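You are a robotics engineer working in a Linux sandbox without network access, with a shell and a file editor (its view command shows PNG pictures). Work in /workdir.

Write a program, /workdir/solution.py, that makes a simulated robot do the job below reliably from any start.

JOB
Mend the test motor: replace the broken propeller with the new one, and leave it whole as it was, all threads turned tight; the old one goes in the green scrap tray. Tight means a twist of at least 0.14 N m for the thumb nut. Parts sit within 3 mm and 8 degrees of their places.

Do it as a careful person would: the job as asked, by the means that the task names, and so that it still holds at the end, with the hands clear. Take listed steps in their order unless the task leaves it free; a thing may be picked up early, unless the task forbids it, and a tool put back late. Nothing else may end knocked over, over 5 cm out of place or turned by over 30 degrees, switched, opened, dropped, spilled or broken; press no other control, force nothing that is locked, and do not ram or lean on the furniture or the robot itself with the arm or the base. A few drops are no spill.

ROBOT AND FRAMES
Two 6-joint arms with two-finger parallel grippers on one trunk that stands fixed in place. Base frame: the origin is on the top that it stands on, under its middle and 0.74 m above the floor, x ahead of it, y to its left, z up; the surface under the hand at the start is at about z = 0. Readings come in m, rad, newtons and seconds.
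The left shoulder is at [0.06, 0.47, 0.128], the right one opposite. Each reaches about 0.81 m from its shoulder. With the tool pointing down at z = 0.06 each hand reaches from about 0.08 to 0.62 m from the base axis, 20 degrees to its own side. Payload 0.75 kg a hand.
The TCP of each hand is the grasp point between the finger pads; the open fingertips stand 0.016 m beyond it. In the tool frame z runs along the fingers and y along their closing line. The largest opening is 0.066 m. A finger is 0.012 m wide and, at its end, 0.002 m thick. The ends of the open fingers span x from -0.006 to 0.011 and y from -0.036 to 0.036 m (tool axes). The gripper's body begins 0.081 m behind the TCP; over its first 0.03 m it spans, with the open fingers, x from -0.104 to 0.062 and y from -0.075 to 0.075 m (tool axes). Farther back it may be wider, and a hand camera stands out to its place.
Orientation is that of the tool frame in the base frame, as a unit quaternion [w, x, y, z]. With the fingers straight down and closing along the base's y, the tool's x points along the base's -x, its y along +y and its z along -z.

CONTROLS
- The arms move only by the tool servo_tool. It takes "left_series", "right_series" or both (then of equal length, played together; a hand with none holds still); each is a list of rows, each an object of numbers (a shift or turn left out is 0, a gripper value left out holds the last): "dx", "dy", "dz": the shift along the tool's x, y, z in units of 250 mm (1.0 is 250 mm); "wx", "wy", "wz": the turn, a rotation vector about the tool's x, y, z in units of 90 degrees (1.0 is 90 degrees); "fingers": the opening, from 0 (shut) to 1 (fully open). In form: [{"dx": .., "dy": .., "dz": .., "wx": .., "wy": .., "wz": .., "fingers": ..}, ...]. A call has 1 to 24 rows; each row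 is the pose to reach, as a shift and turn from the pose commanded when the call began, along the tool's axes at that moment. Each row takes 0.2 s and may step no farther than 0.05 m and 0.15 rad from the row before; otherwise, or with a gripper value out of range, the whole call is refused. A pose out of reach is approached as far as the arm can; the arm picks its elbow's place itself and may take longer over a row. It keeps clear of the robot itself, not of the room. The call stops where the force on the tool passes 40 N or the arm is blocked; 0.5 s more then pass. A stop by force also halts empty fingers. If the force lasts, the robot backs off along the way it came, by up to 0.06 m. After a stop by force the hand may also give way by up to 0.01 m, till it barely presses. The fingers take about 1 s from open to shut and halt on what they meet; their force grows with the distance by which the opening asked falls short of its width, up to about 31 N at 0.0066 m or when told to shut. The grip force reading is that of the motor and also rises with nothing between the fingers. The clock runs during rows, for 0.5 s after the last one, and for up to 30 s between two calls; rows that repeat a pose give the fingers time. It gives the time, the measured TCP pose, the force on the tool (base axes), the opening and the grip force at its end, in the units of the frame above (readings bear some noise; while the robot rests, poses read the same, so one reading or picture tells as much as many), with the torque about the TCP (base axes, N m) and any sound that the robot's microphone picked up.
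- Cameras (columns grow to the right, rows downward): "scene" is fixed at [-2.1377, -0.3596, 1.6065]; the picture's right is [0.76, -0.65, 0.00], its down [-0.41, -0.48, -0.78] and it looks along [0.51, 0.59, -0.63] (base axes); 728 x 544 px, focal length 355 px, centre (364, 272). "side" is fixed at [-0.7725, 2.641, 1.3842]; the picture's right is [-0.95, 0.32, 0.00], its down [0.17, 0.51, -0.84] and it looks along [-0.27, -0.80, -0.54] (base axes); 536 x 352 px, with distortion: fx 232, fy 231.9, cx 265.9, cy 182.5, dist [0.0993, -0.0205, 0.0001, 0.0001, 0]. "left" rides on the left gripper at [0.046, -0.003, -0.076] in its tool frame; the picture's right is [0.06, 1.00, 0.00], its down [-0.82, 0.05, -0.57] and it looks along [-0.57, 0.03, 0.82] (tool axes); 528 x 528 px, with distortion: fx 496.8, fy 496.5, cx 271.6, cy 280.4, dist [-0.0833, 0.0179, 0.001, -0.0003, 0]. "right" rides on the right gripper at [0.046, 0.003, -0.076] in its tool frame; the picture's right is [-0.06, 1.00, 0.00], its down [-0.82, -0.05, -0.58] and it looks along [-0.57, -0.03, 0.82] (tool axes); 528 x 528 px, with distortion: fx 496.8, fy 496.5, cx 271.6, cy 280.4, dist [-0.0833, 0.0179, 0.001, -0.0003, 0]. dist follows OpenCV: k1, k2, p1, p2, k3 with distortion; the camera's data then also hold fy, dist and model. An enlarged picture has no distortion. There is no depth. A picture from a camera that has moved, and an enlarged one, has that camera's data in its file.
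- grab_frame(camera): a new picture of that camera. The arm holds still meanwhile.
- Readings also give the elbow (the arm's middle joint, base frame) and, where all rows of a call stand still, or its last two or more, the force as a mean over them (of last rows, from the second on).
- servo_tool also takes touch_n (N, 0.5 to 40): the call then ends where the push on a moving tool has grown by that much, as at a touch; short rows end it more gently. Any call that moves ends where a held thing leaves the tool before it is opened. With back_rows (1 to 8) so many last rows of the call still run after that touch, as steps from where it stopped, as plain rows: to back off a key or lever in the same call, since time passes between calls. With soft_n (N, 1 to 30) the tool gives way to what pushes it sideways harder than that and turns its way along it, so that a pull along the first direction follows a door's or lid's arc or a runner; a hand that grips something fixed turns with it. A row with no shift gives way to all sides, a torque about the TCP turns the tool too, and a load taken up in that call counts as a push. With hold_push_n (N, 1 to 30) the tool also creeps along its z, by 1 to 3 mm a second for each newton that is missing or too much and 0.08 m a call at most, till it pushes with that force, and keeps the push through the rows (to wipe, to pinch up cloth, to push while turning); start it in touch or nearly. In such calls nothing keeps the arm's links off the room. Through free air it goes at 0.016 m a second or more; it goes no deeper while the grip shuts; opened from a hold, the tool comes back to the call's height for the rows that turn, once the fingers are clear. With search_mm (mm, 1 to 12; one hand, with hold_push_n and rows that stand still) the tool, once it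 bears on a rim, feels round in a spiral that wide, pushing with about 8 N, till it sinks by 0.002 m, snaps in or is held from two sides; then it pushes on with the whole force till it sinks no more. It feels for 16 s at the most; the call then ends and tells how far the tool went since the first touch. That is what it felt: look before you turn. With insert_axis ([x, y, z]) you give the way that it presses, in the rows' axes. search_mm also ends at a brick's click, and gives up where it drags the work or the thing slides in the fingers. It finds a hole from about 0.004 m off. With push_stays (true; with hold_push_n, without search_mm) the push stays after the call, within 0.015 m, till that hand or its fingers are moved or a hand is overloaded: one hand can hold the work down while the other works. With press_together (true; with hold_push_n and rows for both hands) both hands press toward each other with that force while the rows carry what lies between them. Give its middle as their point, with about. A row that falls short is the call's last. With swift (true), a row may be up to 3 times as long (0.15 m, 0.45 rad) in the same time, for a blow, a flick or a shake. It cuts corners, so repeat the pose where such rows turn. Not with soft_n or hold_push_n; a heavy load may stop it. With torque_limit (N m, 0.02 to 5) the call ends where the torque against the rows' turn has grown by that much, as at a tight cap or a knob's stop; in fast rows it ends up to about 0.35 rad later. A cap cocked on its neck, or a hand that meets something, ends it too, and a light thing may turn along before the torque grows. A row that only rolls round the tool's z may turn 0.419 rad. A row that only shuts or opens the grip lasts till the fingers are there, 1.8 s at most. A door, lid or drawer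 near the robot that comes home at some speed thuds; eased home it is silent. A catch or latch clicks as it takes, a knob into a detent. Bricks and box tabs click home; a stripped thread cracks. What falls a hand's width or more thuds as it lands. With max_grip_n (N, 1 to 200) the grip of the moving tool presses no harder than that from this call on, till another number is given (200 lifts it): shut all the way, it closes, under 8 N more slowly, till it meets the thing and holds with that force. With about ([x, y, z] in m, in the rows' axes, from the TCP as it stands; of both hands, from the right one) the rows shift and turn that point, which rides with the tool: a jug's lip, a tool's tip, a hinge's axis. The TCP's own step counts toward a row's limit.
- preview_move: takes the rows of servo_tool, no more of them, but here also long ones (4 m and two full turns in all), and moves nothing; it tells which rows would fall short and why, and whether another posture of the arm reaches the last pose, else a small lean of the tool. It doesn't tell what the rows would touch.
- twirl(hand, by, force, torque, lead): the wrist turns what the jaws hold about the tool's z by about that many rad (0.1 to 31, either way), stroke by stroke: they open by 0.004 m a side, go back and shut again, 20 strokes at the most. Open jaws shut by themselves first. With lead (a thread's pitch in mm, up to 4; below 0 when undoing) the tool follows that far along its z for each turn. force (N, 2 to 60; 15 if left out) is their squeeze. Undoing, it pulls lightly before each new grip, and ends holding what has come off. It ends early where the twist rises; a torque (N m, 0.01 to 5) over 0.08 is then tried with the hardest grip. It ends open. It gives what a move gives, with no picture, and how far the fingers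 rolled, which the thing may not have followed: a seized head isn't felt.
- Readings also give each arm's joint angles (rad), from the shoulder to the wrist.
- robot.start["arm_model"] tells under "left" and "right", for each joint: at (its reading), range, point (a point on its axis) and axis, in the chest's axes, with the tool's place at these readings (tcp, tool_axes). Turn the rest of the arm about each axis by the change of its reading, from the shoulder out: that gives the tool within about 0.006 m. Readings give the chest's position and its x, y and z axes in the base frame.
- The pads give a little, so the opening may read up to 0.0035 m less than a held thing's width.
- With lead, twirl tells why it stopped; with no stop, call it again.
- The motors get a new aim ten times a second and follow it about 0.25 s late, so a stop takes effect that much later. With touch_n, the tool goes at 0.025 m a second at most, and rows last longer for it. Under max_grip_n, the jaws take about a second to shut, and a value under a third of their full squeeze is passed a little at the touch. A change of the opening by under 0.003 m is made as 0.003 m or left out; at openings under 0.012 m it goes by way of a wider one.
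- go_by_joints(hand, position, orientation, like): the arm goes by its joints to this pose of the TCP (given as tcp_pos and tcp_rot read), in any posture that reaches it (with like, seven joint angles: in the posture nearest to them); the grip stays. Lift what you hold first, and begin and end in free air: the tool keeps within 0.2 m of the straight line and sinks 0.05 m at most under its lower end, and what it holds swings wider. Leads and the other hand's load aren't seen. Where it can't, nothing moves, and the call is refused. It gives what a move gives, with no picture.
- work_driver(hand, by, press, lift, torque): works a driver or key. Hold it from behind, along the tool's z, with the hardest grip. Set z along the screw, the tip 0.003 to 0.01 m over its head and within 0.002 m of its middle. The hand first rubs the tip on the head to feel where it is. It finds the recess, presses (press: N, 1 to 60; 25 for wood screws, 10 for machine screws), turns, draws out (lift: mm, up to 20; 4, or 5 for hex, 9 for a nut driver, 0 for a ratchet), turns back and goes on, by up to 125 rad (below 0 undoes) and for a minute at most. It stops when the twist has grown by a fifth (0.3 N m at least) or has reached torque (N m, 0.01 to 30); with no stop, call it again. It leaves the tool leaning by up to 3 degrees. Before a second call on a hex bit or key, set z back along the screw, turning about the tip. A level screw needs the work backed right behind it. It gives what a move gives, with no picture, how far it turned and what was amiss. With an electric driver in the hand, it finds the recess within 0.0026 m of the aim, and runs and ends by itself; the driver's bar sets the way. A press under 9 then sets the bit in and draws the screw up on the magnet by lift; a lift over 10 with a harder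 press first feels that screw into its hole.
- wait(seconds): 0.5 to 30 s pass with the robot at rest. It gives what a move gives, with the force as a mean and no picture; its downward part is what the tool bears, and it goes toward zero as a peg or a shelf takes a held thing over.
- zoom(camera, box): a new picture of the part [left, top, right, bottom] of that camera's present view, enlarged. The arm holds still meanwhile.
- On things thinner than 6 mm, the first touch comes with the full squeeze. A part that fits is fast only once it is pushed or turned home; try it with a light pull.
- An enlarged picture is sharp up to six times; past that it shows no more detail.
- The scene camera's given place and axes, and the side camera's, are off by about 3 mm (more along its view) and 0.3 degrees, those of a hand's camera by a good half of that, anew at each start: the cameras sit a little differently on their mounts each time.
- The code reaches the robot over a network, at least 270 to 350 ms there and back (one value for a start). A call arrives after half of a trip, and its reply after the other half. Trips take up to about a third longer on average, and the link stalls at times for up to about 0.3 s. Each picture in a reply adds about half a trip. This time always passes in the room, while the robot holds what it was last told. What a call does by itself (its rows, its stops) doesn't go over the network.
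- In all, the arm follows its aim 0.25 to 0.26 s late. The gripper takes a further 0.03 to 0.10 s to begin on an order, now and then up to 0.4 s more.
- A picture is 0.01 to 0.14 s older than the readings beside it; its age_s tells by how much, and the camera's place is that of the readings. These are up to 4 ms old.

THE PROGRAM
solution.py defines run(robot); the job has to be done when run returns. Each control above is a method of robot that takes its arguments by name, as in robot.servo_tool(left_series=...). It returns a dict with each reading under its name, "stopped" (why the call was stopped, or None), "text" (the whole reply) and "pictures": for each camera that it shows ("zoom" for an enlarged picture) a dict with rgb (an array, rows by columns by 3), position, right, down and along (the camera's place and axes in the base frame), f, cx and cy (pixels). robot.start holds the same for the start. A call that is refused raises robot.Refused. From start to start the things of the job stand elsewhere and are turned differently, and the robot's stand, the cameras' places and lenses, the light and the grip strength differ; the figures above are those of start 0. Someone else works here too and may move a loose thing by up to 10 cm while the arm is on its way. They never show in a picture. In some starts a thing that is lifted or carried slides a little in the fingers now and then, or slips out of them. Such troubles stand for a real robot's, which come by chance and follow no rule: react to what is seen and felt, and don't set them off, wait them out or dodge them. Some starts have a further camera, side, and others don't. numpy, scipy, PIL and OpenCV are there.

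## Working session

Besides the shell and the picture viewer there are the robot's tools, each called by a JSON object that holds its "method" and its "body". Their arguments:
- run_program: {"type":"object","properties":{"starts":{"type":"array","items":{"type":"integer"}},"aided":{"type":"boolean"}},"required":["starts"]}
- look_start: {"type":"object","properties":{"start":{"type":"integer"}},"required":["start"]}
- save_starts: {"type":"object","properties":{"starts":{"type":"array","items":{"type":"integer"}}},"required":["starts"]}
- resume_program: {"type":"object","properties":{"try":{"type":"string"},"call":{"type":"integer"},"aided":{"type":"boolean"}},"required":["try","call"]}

Start 0 reads:
clock: 0.0
left_tcp_pos: [0.2766, 0.0835, 0.2867]
left_tcp_rot: [-0.004, 0.002, 1.0, 0.009]
left_contact_force: [-0.1, -0.4, -0.6]
left_torque: [-0.03, 0.01, 0.03]
left_finger_gap: 0.066
left_grasp_force: 0.1
left_joint angles: [1.059, 0.372, 0.0, 0.859, 0.0, 1.932, 1.056]
left_elbow: [0.14, 0.3271, 0.3858]
right_tcp_pos: [0.3004, -0.187, 0.2878]
right_tcp_rot: [-0.007, -0.003, 1.0, -0.007]
right_contact_force: [0.3, 0.0, 0.6]
right_torque: [0.0, -0.05, 0.01]
right_finger_gap: 0.066
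right_grasp_force: 0.2
right_joint angles: [0.866, 0.077, 0.0, 1.276, 0.002, 1.808, 0.86]
right_elbow: [0.1132, -0.407, 0.4231]
chest position: [-0.0, 0.0001, 0.1281]
chest axes: [[1.0, 0.0, 0.0], [0.0, 1.0, 0.0], [0.0, 0.0, 1.0]]
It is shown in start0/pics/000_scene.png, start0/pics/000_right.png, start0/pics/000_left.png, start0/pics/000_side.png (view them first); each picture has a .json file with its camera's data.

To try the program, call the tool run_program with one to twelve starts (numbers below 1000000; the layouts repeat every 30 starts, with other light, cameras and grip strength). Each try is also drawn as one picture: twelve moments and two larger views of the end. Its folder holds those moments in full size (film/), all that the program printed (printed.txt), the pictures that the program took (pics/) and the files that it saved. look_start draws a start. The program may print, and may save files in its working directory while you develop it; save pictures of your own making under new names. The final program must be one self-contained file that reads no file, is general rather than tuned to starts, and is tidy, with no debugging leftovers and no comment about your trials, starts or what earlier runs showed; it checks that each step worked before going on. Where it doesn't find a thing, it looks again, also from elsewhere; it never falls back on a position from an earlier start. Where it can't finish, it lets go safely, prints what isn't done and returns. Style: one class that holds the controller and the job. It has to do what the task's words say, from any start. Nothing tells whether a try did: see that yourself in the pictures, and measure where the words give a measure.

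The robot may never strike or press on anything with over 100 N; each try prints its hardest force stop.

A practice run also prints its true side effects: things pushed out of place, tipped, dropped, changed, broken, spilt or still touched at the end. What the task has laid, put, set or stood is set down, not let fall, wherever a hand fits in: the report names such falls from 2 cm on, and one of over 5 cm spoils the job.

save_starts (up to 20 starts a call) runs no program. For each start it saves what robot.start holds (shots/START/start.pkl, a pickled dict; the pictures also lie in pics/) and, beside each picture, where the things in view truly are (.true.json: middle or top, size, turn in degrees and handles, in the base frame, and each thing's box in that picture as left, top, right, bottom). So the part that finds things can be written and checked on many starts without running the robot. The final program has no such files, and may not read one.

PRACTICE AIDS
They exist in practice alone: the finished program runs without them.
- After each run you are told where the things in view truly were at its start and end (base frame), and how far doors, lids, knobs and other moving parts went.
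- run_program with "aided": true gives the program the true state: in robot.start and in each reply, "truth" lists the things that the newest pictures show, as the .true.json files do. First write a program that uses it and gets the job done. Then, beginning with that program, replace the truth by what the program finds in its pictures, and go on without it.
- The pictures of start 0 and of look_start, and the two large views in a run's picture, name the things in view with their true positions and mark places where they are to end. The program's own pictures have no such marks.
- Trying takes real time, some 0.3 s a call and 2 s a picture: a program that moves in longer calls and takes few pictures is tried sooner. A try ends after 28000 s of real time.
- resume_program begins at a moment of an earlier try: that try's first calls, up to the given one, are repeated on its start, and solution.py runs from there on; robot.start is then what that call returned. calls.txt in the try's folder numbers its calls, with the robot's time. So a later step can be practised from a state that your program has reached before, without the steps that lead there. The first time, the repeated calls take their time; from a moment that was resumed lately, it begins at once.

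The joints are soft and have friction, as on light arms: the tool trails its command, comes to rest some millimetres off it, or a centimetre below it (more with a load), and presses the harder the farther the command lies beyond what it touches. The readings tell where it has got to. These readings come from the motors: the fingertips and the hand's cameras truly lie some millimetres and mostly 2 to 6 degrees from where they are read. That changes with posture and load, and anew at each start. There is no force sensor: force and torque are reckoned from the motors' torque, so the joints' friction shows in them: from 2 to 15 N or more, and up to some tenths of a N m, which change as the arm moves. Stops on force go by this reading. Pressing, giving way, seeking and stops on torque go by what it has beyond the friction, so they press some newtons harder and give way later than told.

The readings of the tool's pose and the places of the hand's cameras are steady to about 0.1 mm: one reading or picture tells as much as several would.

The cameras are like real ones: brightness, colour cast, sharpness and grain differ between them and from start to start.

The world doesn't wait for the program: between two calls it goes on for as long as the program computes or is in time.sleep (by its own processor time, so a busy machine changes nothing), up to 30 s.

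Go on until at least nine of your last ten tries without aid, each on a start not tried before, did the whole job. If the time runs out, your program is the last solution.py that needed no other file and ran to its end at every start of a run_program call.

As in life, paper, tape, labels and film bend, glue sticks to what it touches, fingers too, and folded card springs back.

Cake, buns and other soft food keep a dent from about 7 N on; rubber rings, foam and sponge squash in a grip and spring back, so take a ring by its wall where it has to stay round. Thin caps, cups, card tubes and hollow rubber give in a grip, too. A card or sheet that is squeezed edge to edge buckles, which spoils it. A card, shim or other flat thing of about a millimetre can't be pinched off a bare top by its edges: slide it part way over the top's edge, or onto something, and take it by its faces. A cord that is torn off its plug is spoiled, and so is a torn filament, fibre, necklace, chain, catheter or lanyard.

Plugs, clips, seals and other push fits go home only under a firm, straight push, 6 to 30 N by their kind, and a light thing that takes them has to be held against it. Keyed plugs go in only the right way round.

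```bash
cd /workdir; ls -laR . | head -60; for f in start0/pics/*.json; do echo $f; cat $f; echo; done; nproc; free -g; python3 -c "import cv2, scipy, numpy, sys; print(cv2.__version__, scipy.__version__, numpy.__version__, sys.version)"
```

```text
.:
total 16
drwxr-xr-x  4 agent agent 4096 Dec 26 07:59 .
drwxr-xr-x 22 root  root  4096 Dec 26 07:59 ..
drwxr-xr-x  2 agent agent 4096 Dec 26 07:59 pics
drwxr-xr-x  3 agent agent 4096 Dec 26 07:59 start0

./pics:
total 8
drwxr-xr-x 2 agent agent 4096 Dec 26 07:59 .
drwxr-xr-x 4 agent agent 4096 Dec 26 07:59 ..

./start0:
total 12
drwxr-xr-x 3 agent agent 4096 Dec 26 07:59 .
drwxr-xr-x 4 agent agent 4096 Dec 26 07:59 ..
drwxr-xr-x 2 agent agent 4096 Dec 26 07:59 pics

./start0/pics:
total 1492
drwxr-xr-x 2 agent agent   4096 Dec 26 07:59 .
drwxr-xr-x 3 agent agent   4096 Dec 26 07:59 ..
-rw-r--r-- 1 agent agent    274 Jan  1  1970 000_left.json
-rw-r--r-- 1 agent agent 285908 Jan  1  1970 000_left.png
-rw-r--r-- 1 agent agent    278 Jan  1  1970 000_right.json
-rw-r--r-- 1 agent agent 368176 Jan  1  1970 000_right.png
-rw-r--r-- 1 agent agent    199 Jan  1  1970 000_scene.json
-rw-r--r-- 1 agent agent 519232 Jan  1  1970 000_scene.png
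-rw-r--r-- 1 agent agent    273 Jan  1  1970 000_side.json
-rw-r--r-- 1 agent agent 324028 Jan  1  1970 000_side.png
start0/pics/000_left.json
{"position": [0.2309, 0.0792, 0.3631], "right": [-0.056, 0.9982, 0.0182], "down": [0.8221, 0.0358, 0.5682], "along": [0.5665, 0.0468, -0.8227], "f": 496.8, "cx": 271.6, "cy": 280.4, "fy": 496.5, "dist": [-0.0833, 0.0179, 0.001, -0.0003, 0], "model": "radial", "age_s": 0.03}
start0/pics/000_right.json
{"position": [0.2554, -0.1835, 0.363], "right": [0.0552, 0.9984, -0.0145], "down": [0.8246, -0.0373, 0.5644], "along": [0.5629, -0.0431, -0.8254], "f": 496.8, "cx": 271.6, "cy": 280.4, "fy": 496.5, "dist": [-0.0833, 0.0179, 0.001, -0.0003, 0], "model": "radial", "age_s": 0.023}
start0/pics/000_scene.json
{"position": [-2.1377, -0.3596, 1.6065], "right": [0.7581, -0.6522, 0.0], "down": [-0.4093, -0.4758, -0.7785], "along": [0.5077, 0.5902, -0.6277], "f": 355.4, "cx": 364.0, "cy": 272.0, "age_s": 0.04}
start0/pics/000_side.json
{"position": [-0.7725, 2.641, 1.3842], "right": [-0.9487, 0.316, 0.0], "down": [0.1707, 0.5125, -0.8416], "along": [-0.266, -0.7984, -0.5401], "f": 232.0, "cx": 265.9, "cy": 182.5, "fy": 231.9, "dist": [0.0993, -0.0205, 0.0001, 0.0001, 0], "model": "radial", "age_s": 0.04}
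2
               total        used        free      shared  buff/cache   available
Mem:               3           0           3           0           0           3
Swap:              0           0           0
4.12.0 1.16.1 2.3.5 3.13.15 (main, Aug  5 2026, 12:25:43) [GCC 15.3.0]
```

View /workdir/start0/pics/000_scene.png

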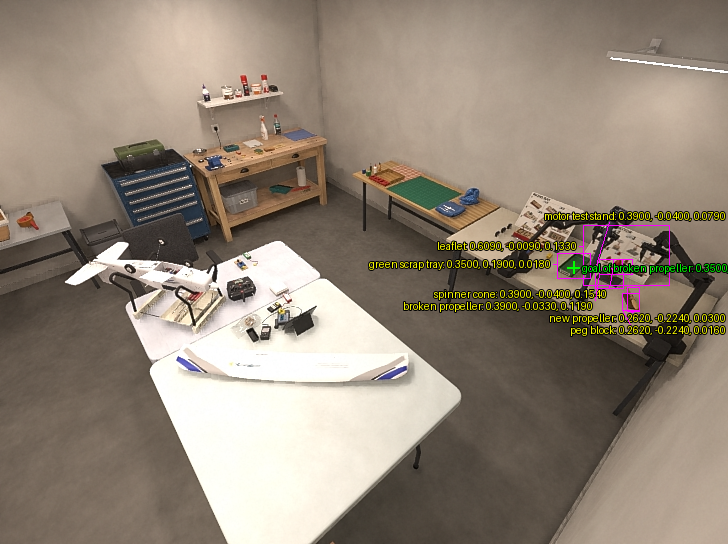

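View /workdir/start0/pics/000_right.png

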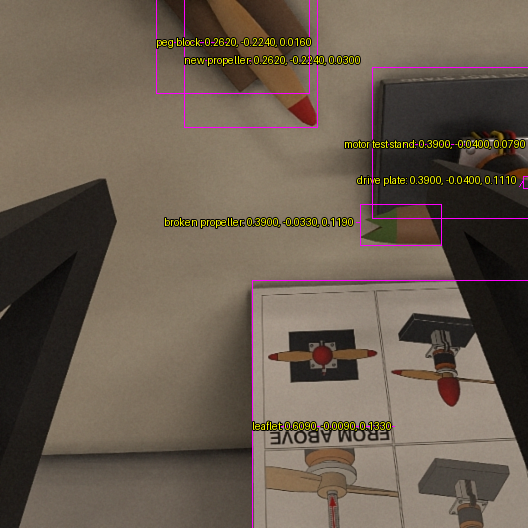

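View /workdir/start0/pics/000_left.png

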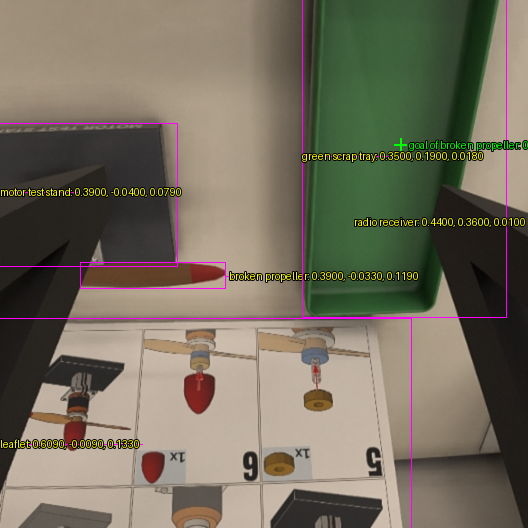

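View /workdir/start0/pics/000_side.png

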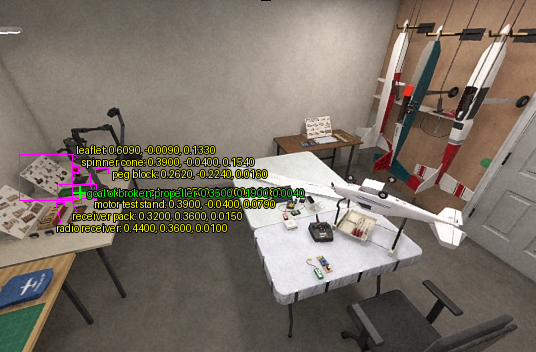

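{"method": "save_starts", "body": {"starts": [0,1,2,3,4,5,6,7,8,9,10,11,12,13,14,15,16,17,18,19]}}

```text
shots/0: start.pkl, pics/000_scene.true.json, pics/000_right.true.json, pics/000_left.true.json, pics/000_side.true.json
shots/1: start.pkl, pics/000_scene.true.json, pics/000_right.true.json, pics/000_left.true.json, pics/000_side.true.json
shots/2: start.pkl, pics/000_scene.true.json, pics/000_right.true.json, pics/000_left.true.json, pics/000_side.true.json
shots/3: start.pkl, pics/000_scene.true.json, pics/000_right.true.json, pics/000_left.true.json, pics/000_side.true.json
shots/4: start.pkl, pics/000_scene.true.json, pics/000_right.true.json, pics/000_left.true.json, pics/000_side.true.json
shots/5: start.pkl, pics/000_scene.true.json, pics/000_right.true.json, pics/000_left.true.json, pics/000_side.true.json
shots/6: start.pkl, pics/000_scene.true.json, pics/000_right.true.json, pics/000_left.true.json, pics/000_side.true.json
shots/7: start.pkl, pics/000_scene.true.json, pics/000_right.true.json, pics/000_left.true.json, pics/000_side.true.json
shots/8: start.pkl, pics/000_scene.true.json, pics/000_right.true.json, pics/000_left.true.json, pics/000_side.true.json
shots/9: start.pkl, pics/000_scene.true.json, pics/000_right.true.json, pics/000_left.true.json, pics/000_side.true.json
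shots/10: start.pkl, pics/000_scene.true.json, pics/000_right.true.json, pics/000_left.true.json, pics/000_side.true.json
shots/11: start.pkl, pics/000_scene.true.json, pics/000_right.true.json, pics/000_left.true.json, pics/000_side.true.json
shots/12: start.pkl, pics/000_scene.true.json, pics/000_right.true.json, pics/000_left.true.json, pics/000_side.true.json
shots/13: start.pkl, pics/000_scene.true.json, pics/000_right.true.json, pics/000_left.true.json, pics/000_side.true.json
shots/14: start.pkl, pics/000_scene.true.json, pics/000_right.true.json, pics/000_left.true.json, pics/000_side.true.json
shots/15: start.pkl, pics/000_scene.true.json, pics/000_right.true.json, pics/000_left.true.json, pics/000_side.true.json
shots/16: start.pkl, pics/000_scene.true.json, pics/000_right.true.json, pics/000_left.true.json, pics/000_side.true.json
shots/17: start.pkl, pics/000_scene.true.json, pics/000_right.true.json, pics/000_left.true.json, pics/000_side.true.json
shots/18: start.pkl, pics/000_scene.true.json, pics/000_right.true.json, pics/000_left.true.json, pics/000_side.true.json
shots/19: start.pkl, pics/000_scene.true.json, pics/000_right.true.json, pics/000_left.true.json, pics/000_side.true.json
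```

{"method": "save_starts", "body": {"starts": [20,21,22,23,24,25,26,27,28,29]}}

```text
shots/20: start.pkl, pics/000_scene.true.json, pics/000_right.true.json, pics/000_left.true.json, pics/000_side.true.json
shots/21: start.pkl, pics/000_scene.true.json, pics/000_right.true.json, pics/000_left.true.json, pics/000_side.true.json
shots/22: start.pkl, pics/000_scene.true.json, pics/000_right.true.json, pics/000_left.true.json, pics/000_side.true.json
shots/23: start.pkl, pics/000_scene.true.json, pics/000_right.true.json, pics/000_left.true.json, pics/000_side.true.json
shots/24: start.pkl, pics/000_scene.true.json, pics/000_right.true.json, pics/000_left.true.json, pics/000_side.true.json
shots/25: start.pkl, pics/000_scene.true.json, pics/000_right.true.json, pics/000_left.true.json, pics/000_side.true.json
shots/26: start.pkl, pics/000_scene.true.json, pics/000_right.true.json, pics/000_left.true.json, pics/000_side.true.json
shots/27: start.pkl, pics/000_scene.true.json, pics/000_right.true.json, pics/000_left.true.json, pics/000_side.true.json
shots/28: start.pkl, pics/000_scene.true.json, pics/000_right.true.json, pics/000_left.true.json, pics/000_side.true.json
shots/29: start.pkl, pics/000_scene.true.json, pics/000_right.true.json, pics/000_left.true.json, pics/000_side.true.json
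```

```bash
cd /workdir; ls shots/0 shots/0/pics; for f in shots/0/pics/*.true.json; do echo $f; cat $f; echo; done; python3 -c "
import pickle
s=pickle.load(open('shots/0/start.pkl','rb'))
for k,v in s.items():
    if k=='pictures':
        for c,p in v.items(): print(c,{kk:(vv if kk!='rgb' else vv.shape) for kk,vv in p.items()})
    else: print(k,':',v)
"
```

```text
shots/0:
pics
start.pkl

shots/0/pics:
000_left.json
000_left.png
000_left.true.json
000_right.json
000_right.png
000_right.true.json
000_scene.json
000_scene.png
000_scene.true.json
000_side.json
000_side.png
000_side.true.json
shots/0/pics/000_left.true.json
{"time_s": 0.0, "things": [{"name": "drive plate", "centre": [0.39, -0.04, 0.111], "size": [0.042, 0.04, 0.005], "yaw": -90.0, "tilt": 0, "foot_top_z": [0.108, 0.113]}, {"name": "new propeller", "centre": [0.262, -0.224, 0.03], "size": [0.229, 0.023, 0.012], "yaw": 34.0, "tilt": 0, "foot_top_z": [0.024, 0.036]}, {"name": "spinner cone", "centre": [0.39, -0.04, 0.154], "size": [0.042, 0.042, 0.052], "yaw": -90.0, "tilt": 0, "foot_top_z": [0.129, 0.18]}, {"name": "broken propeller", "centre": [0.39, -0.033, 0.119], "size": [0.216, 0.023, 0.012], "yaw": -90.0, "tilt": 0, "foot_top_z": [0.113, 0.125], "box": [80, 262, 225, 288]}, {"name": "scrap", "top": [0.35, 0.19, 0.004], "size": [0.104, 0.274], "yaw": -90.0}, {"name": "peg block", "centre": [0.262, -0.224, 0.016], "size": [0.14, 0.06, 0.032], "yaw": 34.0, "tilt": 0, "foot_top_z": [0.0, 0.032]}, {"name": "green scrap tray", "centre": [0.35, 0.19, 0.018], "size": [0.11, 0.28, 0.035], "yaw": -90.0, "tilt": 0, "foot_top_z": [0.0, 0.035], "box": [302, -9, 506, 317]}, {"name": "motor test stand", "centre": [0.39, -0.04, 0.079], "size": [0.14, 0.11, 0.157], "yaw": -90.0, "tilt": 0, "foot_top_z": [0.0, 0.157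], "box": [-18, 123, 177, 266]}, {"name": "receiver pack", "centre": [0.32, 0.36, 0.015], "size": [0.029, 0.052, 0.029], "yaw": -86.0, "tilt": 0, "foot_top_z": [0.0, 0.029]}, {"name": "leaflet", "centre": [0.609, -0.009, 0.133], "size": [0.42, 0.193, 0.265], "yaw": -92.0, "tilt": 0, "foot_top_z": [0.0, 0.265], "box": [-18, 318, 411, 569]}, {"name": "radio receiver", "centre": [0.44, 0.36, 0.01], "size": [0.03, 0.046, 0.02], "yaw": -93.0, "tilt": 0, "foot_top_z": [0.0, 0.02], "box": [548, 215, 561, 224]}]}
shots/0/pics/000_right.true.json
{"time_s": 0.0, "things": [{"name": "drive plate", "centre": [0.39, -0.04, 0.111], "size": [0.042, 0.04, 0.005], "yaw": -90.0, "tilt": 0, "foot_top_z": [0.108, 0.113], "box": [523, 176, 560, 188]}, {"name": "new propeller", "centre": [0.262, -0.224, 0.03], "size": [0.229, 0.023, 0.012], "yaw": 34.0, "tilt": 0, "foot_top_z": [0.024, 0.036], "box": [184, -8, 317, 127]}, {"name": "spinner cone", "centre": [0.39, -0.04, 0.154], "size": [0.042, 0.042, 0.052], "yaw": -90.0, "tilt": 0, "foot_top_z": [0.129, 0.18]}, {"name": "broken propeller", "centre": [0.39, -0.033, 0.119], "size": [0.216, 0.023, 0.012], "yaw": -90.0, "tilt": 0, "foot_top_z": [0.113, 0.125], "box": [360, 204, 441, 245]}, {"name": "scrap", "top": [0.35, 0.19, 0.004], "size": [0.104, 0.274], "yaw": -90.0}, {"name": "peg block", "centre": [0.262, -0.224, 0.016], "size": [0.14, 0.06, 0.032], "yaw": 34.0, "tilt": 0, "foot_top_z": [0.0, 0.032], "box": [156, -8, 309, 93]}, {"name": "green scrap tray", "centre": [0.35, 0.19, 0.018], "size": [0.11, 0.28, 0.035], "yaw": -90.0, "tilt": 0, "foot_top_z": [0.0, 0.035]}, {"name": "motor test stand", "centre": [0.39, -0.04, 0.079], "size": [0.14, 0.11, 0.157], "yaw": -90.0, "tilt": 0, "foot_top_z": [0.0, 0.157], "box": [372, 67, 561, 218]},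 {"name": "receiver pack", "centre": [0.32, 0.36, 0.015], "size": [0.029, 0.052, 0.029], "yaw": -86.0, "tilt": 0, "foot_top_z": [0.0, 0.029]}, {"name": "leaflet", "centre": [0.609, -0.009, 0.133], "size": [0.42, 0.193, 0.265], "yaw": -92.0, "tilt": 0, "foot_top_z": [0.0, 0.265], "box": [252, 280, 561, 570]}, {"name": "radio receiver", "centre": [0.44, 0.36, 0.01], "size": [0.03, 0.046, 0.02], "yaw": -93.0, "tilt": 0, "foot_top_z": [0.0, 0.02]}]}
shots/0/pics/000_scene.true.json
{"time_s": 0.0, "things": [{"name": "drive plate", "centre": [0.39, -0.04, 0.111], "size": [0.042, 0.04, 0.005], "yaw": -90.0, "tilt": 0, "foot_top_z": [0.108, 0.113]}, {"name": "new propeller", "centre": [0.262, -0.224, 0.03], "size": [0.229, 0.023, 0.012], "yaw": 34.0, "tilt": 0, "foot_top_z": [0.024, 0.036], "box": [627, 287, 639, 311]}, {"name": "spinner cone", "centre": [0.39, -0.04, 0.154], "size": [0.042, 0.042, 0.052], "yaw": -90.0, "tilt": 0, "foot_top_z": [0.129, 0.18], "box": [613, 259, 622, 267]}, {"name": "broken propeller", "centre": [0.39, -0.033, 0.119], "size": [0.216, 0.023, 0.012], "yaw": -90.0, "tilt": 0, "foot_top_z": [0.113, 0.125], "box": [599, 259, 632, 274]}, {"name": "scrap", "top": [0.35, 0.19, 0.004], "size": [0.104, 0.274], "yaw": -90.0}, {"name": "peg block", "centre": [0.262, -0.224, 0.016], "size": [0.14, 0.06, 0.032], "yaw": 34.0, "tilt": 0, "foot_top_z": [0.0, 0.032], "box": [622, 293, 639, 310]}, {"name": "green scrap tray", "centre": [0.35, 0.19, 0.018], "size": [0.11, 0.28, 0.035], "yaw": -90.0, "tilt": 0, "foot_top_z": [0.0, 0.035], "box": [557, 253, 590, 278]}, {"name": "motor test stand", "centre": [0.39, -0.04, 0.079], "size": [0.14, 0.11, 0.157], "yaw": -90.0, "tilt": 0, "foot_top_z": [0.0, 0.157], "box": [595, 268, 623, 288]}, {"name": "receiver pack", "centre":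 [0.32, 0.36, 0.015], "size": [0.029, 0.052, 0.029], "yaw": -86.0, "tilt": 0, "foot_top_z": [0.0, 0.029]}, {"name": "leaflet", "centre": [0.609, -0.009, 0.133], "size": [0.42, 0.193, 0.265], "yaw": -92.0, "tilt": 0, "foot_top_z": [0.0, 0.265], "box": [583, 225, 669, 285]}, {"name": "radio receiver", "centre": [0.44, 0.36, 0.01], "size": [0.03, 0.046, 0.02], "yaw": -93.0, "tilt": 0, "foot_top_z": [0.0, 0.02]}]}
shots/0/pics/000_side.true.json
{"time_s": 0.0, "things": [{"name": "drive plate", "centre": [0.39, -0.04, 0.111], "size": [0.042, 0.04, 0.005], "yaw": -90.0, "tilt": 0, "foot_top_z": [0.108, 0.113]}, {"name": "new propeller", "centre": [0.262, -0.224, 0.03], "size": [0.229, 0.023, 0.012], "yaw": 34.0, "tilt": 0, "foot_top_z": [0.024, 0.036]}, {"name": "spinner cone", "centre": [0.39, -0.04, 0.154], "size": [0.042, 0.042, 0.052], "yaw": -90.0, "tilt": 0, "foot_top_z": [0.129, 0.18], "box": [72, 166, 78, 172]}, {"name": "broken propeller", "centre": [0.39, -0.033, 0.119], "size": [0.216, 0.023, 0.012], "yaw": -90.0, "tilt": 0, "foot_top_z": [0.113, 0.125]}, {"name": "scrap", "top": [0.35, 0.19, 0.004], "size": [0.104, 0.274], "yaw": -90.0}, {"name": "peg block", "centre": [0.262, -0.224, 0.016], "size": [0.14, 0.06, 0.032], "yaw": 34.0, "tilt": 0, "foot_top_z": [0.0, 0.032], "box": [95, 168, 108, 173]}, {"name": "green scrap tray", "centre": [0.35, 0.19, 0.018], "size": [0.11, 0.28, 0.035], "yaw": -90.0, "tilt": 0, "foot_top_z": [0.0, 0.035], "box": [57, 184, 96, 198]}, {"name": "motor test stand", "centre": [0.39, -0.04, 0.079], "size": [0.14, 0.11, 0.157], "yaw": -90.0, "tilt": 0, "foot_top_z": [0.0, 0.157], "box": [72, 173, 90, 185]}, {"name": "receiver pack", "centre": [0.32, 0.36, 0.015], "size": [0.029, 0.052, 0.029], "yaw": -86.0, "tilt": 0, "foot_top_z": [0.0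, 0.029], "box": [72, 198, 81, 203]}, {"name": "leaflet", "centre": [0.609, -0.009, 0.133], "size": [0.42, 0.193, 0.265], "yaw": -92.0, "tilt": 0, "foot_top_z": [0.0, 0.265], "box": [19, 154, 72, 200]}, {"name": "radio receiver", "centre": [0.44, 0.36, 0.01], "size": [0.03, 0.046, 0.02], "yaw": -93.0, "tilt": 0, "foot_top_z": [0.0, 0.02], "box": [56, 202, 64, 205]}]}
stopped : None
text : clock: 0.0
left_tcp_pos: [0.2766, 0.0835, 0.2867]
left_tcp_rot: [-0.004, 0.002, 1.0, 0.009]
left_contact_force: [-0.1, -0.4, -0.6]
left_torque: [-0.03, 0.01, 0.03]
left_finger_gap: 0.066
left_grasp_force: 0.1
left_joint angles: [1.059, 0.372, 0.0, 0.859, 0.0, 1.932, 1.056]
left_elbow: [0.14, 0.3271, 0.3858]
right_tcp_pos: [0.3004, -0.187, 0.2878]
right_tcp_rot: [-0.007, -0.003, 1.0, -0.007]
right_contact_force: [0.3, 0.0, 0.6]
right_torque: [0.0, -0.05, 0.01]
right_finger_gap: 0.066
right_grasp_force: 0.2
right_joint angles: [0.866, 0.077, 0.0, 1.276, 0.002, 1.808, 0.86]
right_elbow: [0.1132, -0.407, 0.4231]
chest position: [-0.0, 0.0001, 0.1281]
chest axes: [[1.0, 0.0, 0.0], [0.0, 1.0, 0.0], [0.0, 0.0, 1.0]]
clock : 0.0
left_tcp_pos : [0.2766, 0.0835, 0.2867]
left_tcp_rot : [-0.004, 0.002, 1.0, 0.009]
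left_contact_force : [-0.1, -0.4, -0.6]
left_torque : [-0.03, 0.01, 0.03]
left_finger_gap : 0.066
left_grasp_force : 0.1
left_joint angles : [1.059, 0.372, 0.0, 0.859, 0.0, 1.932, 1.056]
left_elbow : [0.14, 0.3271, 0.3858]
right_tcp_pos : [0.3004, -0.187, 0.2878]
right_tcp_rot : [-0.007, -0.003, 1.0, -0.007]
right_contact_force : [0.3, 0.0, 0.6]
right_torque : [0.0, -0.05, 0.01]
right_finger_gap : 0.066
right_grasp_force : 0.2
right_joint angles : [0.866, 0.077, 0.0, 1.276, 0.002, 1.808, 0.86]
right_elbow : [0.1132, -0.407, 0.4231]
chest position : [-0.0, 0.0001, 0.1281]
chest axes : [[1.0, 0.0, 0.0], [0.0, 1.0, 0.0], [0.0, 0.0, 1.0]]
scene {'position': array([-2.1377, -0.3596,  1.6065]), 'right': array([ 0.7581, -0.6522,  0.    ]), 'down': array([-0.4093, -0.4758, -0.7785]), 'along': array([ 0.5077,  0.5902, -0.6277]), 'f': 355.4, 'cx': 364.0, 'cy': 272.0, 'age_s': 0.04, 'rgb': (544, 728, 3)}
right {'position': array([ 0.2554, -0.1835,  0.363 ]), 'right': array([ 0.0552,  0.9984, -0.0145]), 'down': array([ 0.8246, -0.0373,  0.5644]), 'along': array([ 0.5629, -0.0431, -0.8254]), 'f': 496.8, 'cx': 271.6, 'cy': 280.4, 'fy': 496.5, 'dist': array([-0.0833,  0.0179,  0.001 , -0.0003,  0.    ]), 'model': 'radial', 'age_s': 0.023, 'rgb': (528, 528, 3)}
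left {'position': array([0.2309, 0.0792, 0.3631]), 'right': array([-0.056 ,  0.9982,  0.0182]), 'down': array([0.8221, 0.0358, 0.5682]), 'along': array([ 0.5665,  0.0468, -0.8227]), 'f': 496.8, 'cx': 271.6, 'cy': 280.4, 'fy': 496.5, 'dist': array([-0.0833,  0.0179,  0.001 , -0.0003,  0.    ]), 'model': 'radial', 'age_s': 0.03, 'rgb': (528, 528, 3)}
side {'position': array([-0.7725,  2.641 ,  1.3842]), 'right': array([-0.9487,  0.316 ,  0.    ]), 'down': array([ 0.1707,  0.5125, -0.8416]), 'along': array([-0.266 , -0.7984, -0.5401]), 'f': 232.0, 'cx': 265.9, 'cy': 182.5, 'fy': 231.9, 'dist': array([ 0.0993, -0.0205,  0.0001,  0.0001,  0.    ]), 'model': 'radial', 'age_s': 0.04, 'rgb': (352, 536, 3)}
arm_model : {'left': {'at': [1.05976, 0.37123, 0.0, 0.85853, 0.0, 1.9319, 1.05592], 'range': [[-3.05433, 3.05433], [-1.81514, 1.22173], [0.0, 0.0], [0.03491, 3.10669], [-3.05433, 3.05433], [-1.8326, 2.19911], [-3.05433, 3.05433]], 'point': [[0.06, 0.47, -0.048], [0.06, 0.47, 0.0], [0.06, 0.47, 0.0], [0.1404, 0.3267, 0.258], [0.2325, 0.1623, 0.3249], [0.2786, 0.0801, 0.3584], [0.2776, 0.0819, 0.2536]], 'axis': [[0.0, 0.0, -1.0], [0.8722, 0.4891, 0.0], [0.0, 0.0, 0.0], [0.8722, 0.4891, 0.0], [-0.4609, 0.822, -0.3345], [0.8722, 0.4891, 0.0001], [0.0097, -0.0175, 0.9998]], 'slides': [False, False, False, False, False, False, False], 'tcp': [0.2768, 0.0836, 0.1587], 'tool_axes': [[-1.0, 0.0029, 0.009], [0.0031, 0.9998, 0.0175], [-0.0089, 0.0175, -0.9998]]}, 'right': {'at': [0.86621, 0.07645, 0.0, 1.27653, 0.00175, 1.80816, 0.86062], 'range': [[-3.05433, 3.05433], [-1.81514, 1.22173], [0.0, 0.0], [0.03491, 3.10669], [-3.05433, 3.05433], [-1.8326, 2.19911], [-3.05433, 3.05433]], 'point': [[0.06, -0.47, -0.048], [0.06, -0.47, 0.0], [0.06, -0.47, 0.0], [0.1133, -0.4073, 0.2946], [0.2398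, -0.2585, 0.3378], [0.303, -0.1841, 0.3594], [0.3016, -0.1856, 0.2547]], 'axis': [[0.0, 0.0, 1.0], [-0.7619, 0.6477, 0.0], [0.0, 0.0, 0.0], [-0.7619, 0.6477, 0.0], [0.6324, 0.7439, 0.216], [-0.7621, 0.6474, 0.0016], [-0.0139, -0.0139, -0.9998]], 'slides': [False, False, False, False, False, False, False], 'tcp': [0.3003, -0.1869, 0.1597], 'tool_axes': [[-0.9999, -0.0052, 0.0132], [-0.0053, 0.9999, -0.0138], [-0.0131, -0.0139, -0.9998]]}}
```

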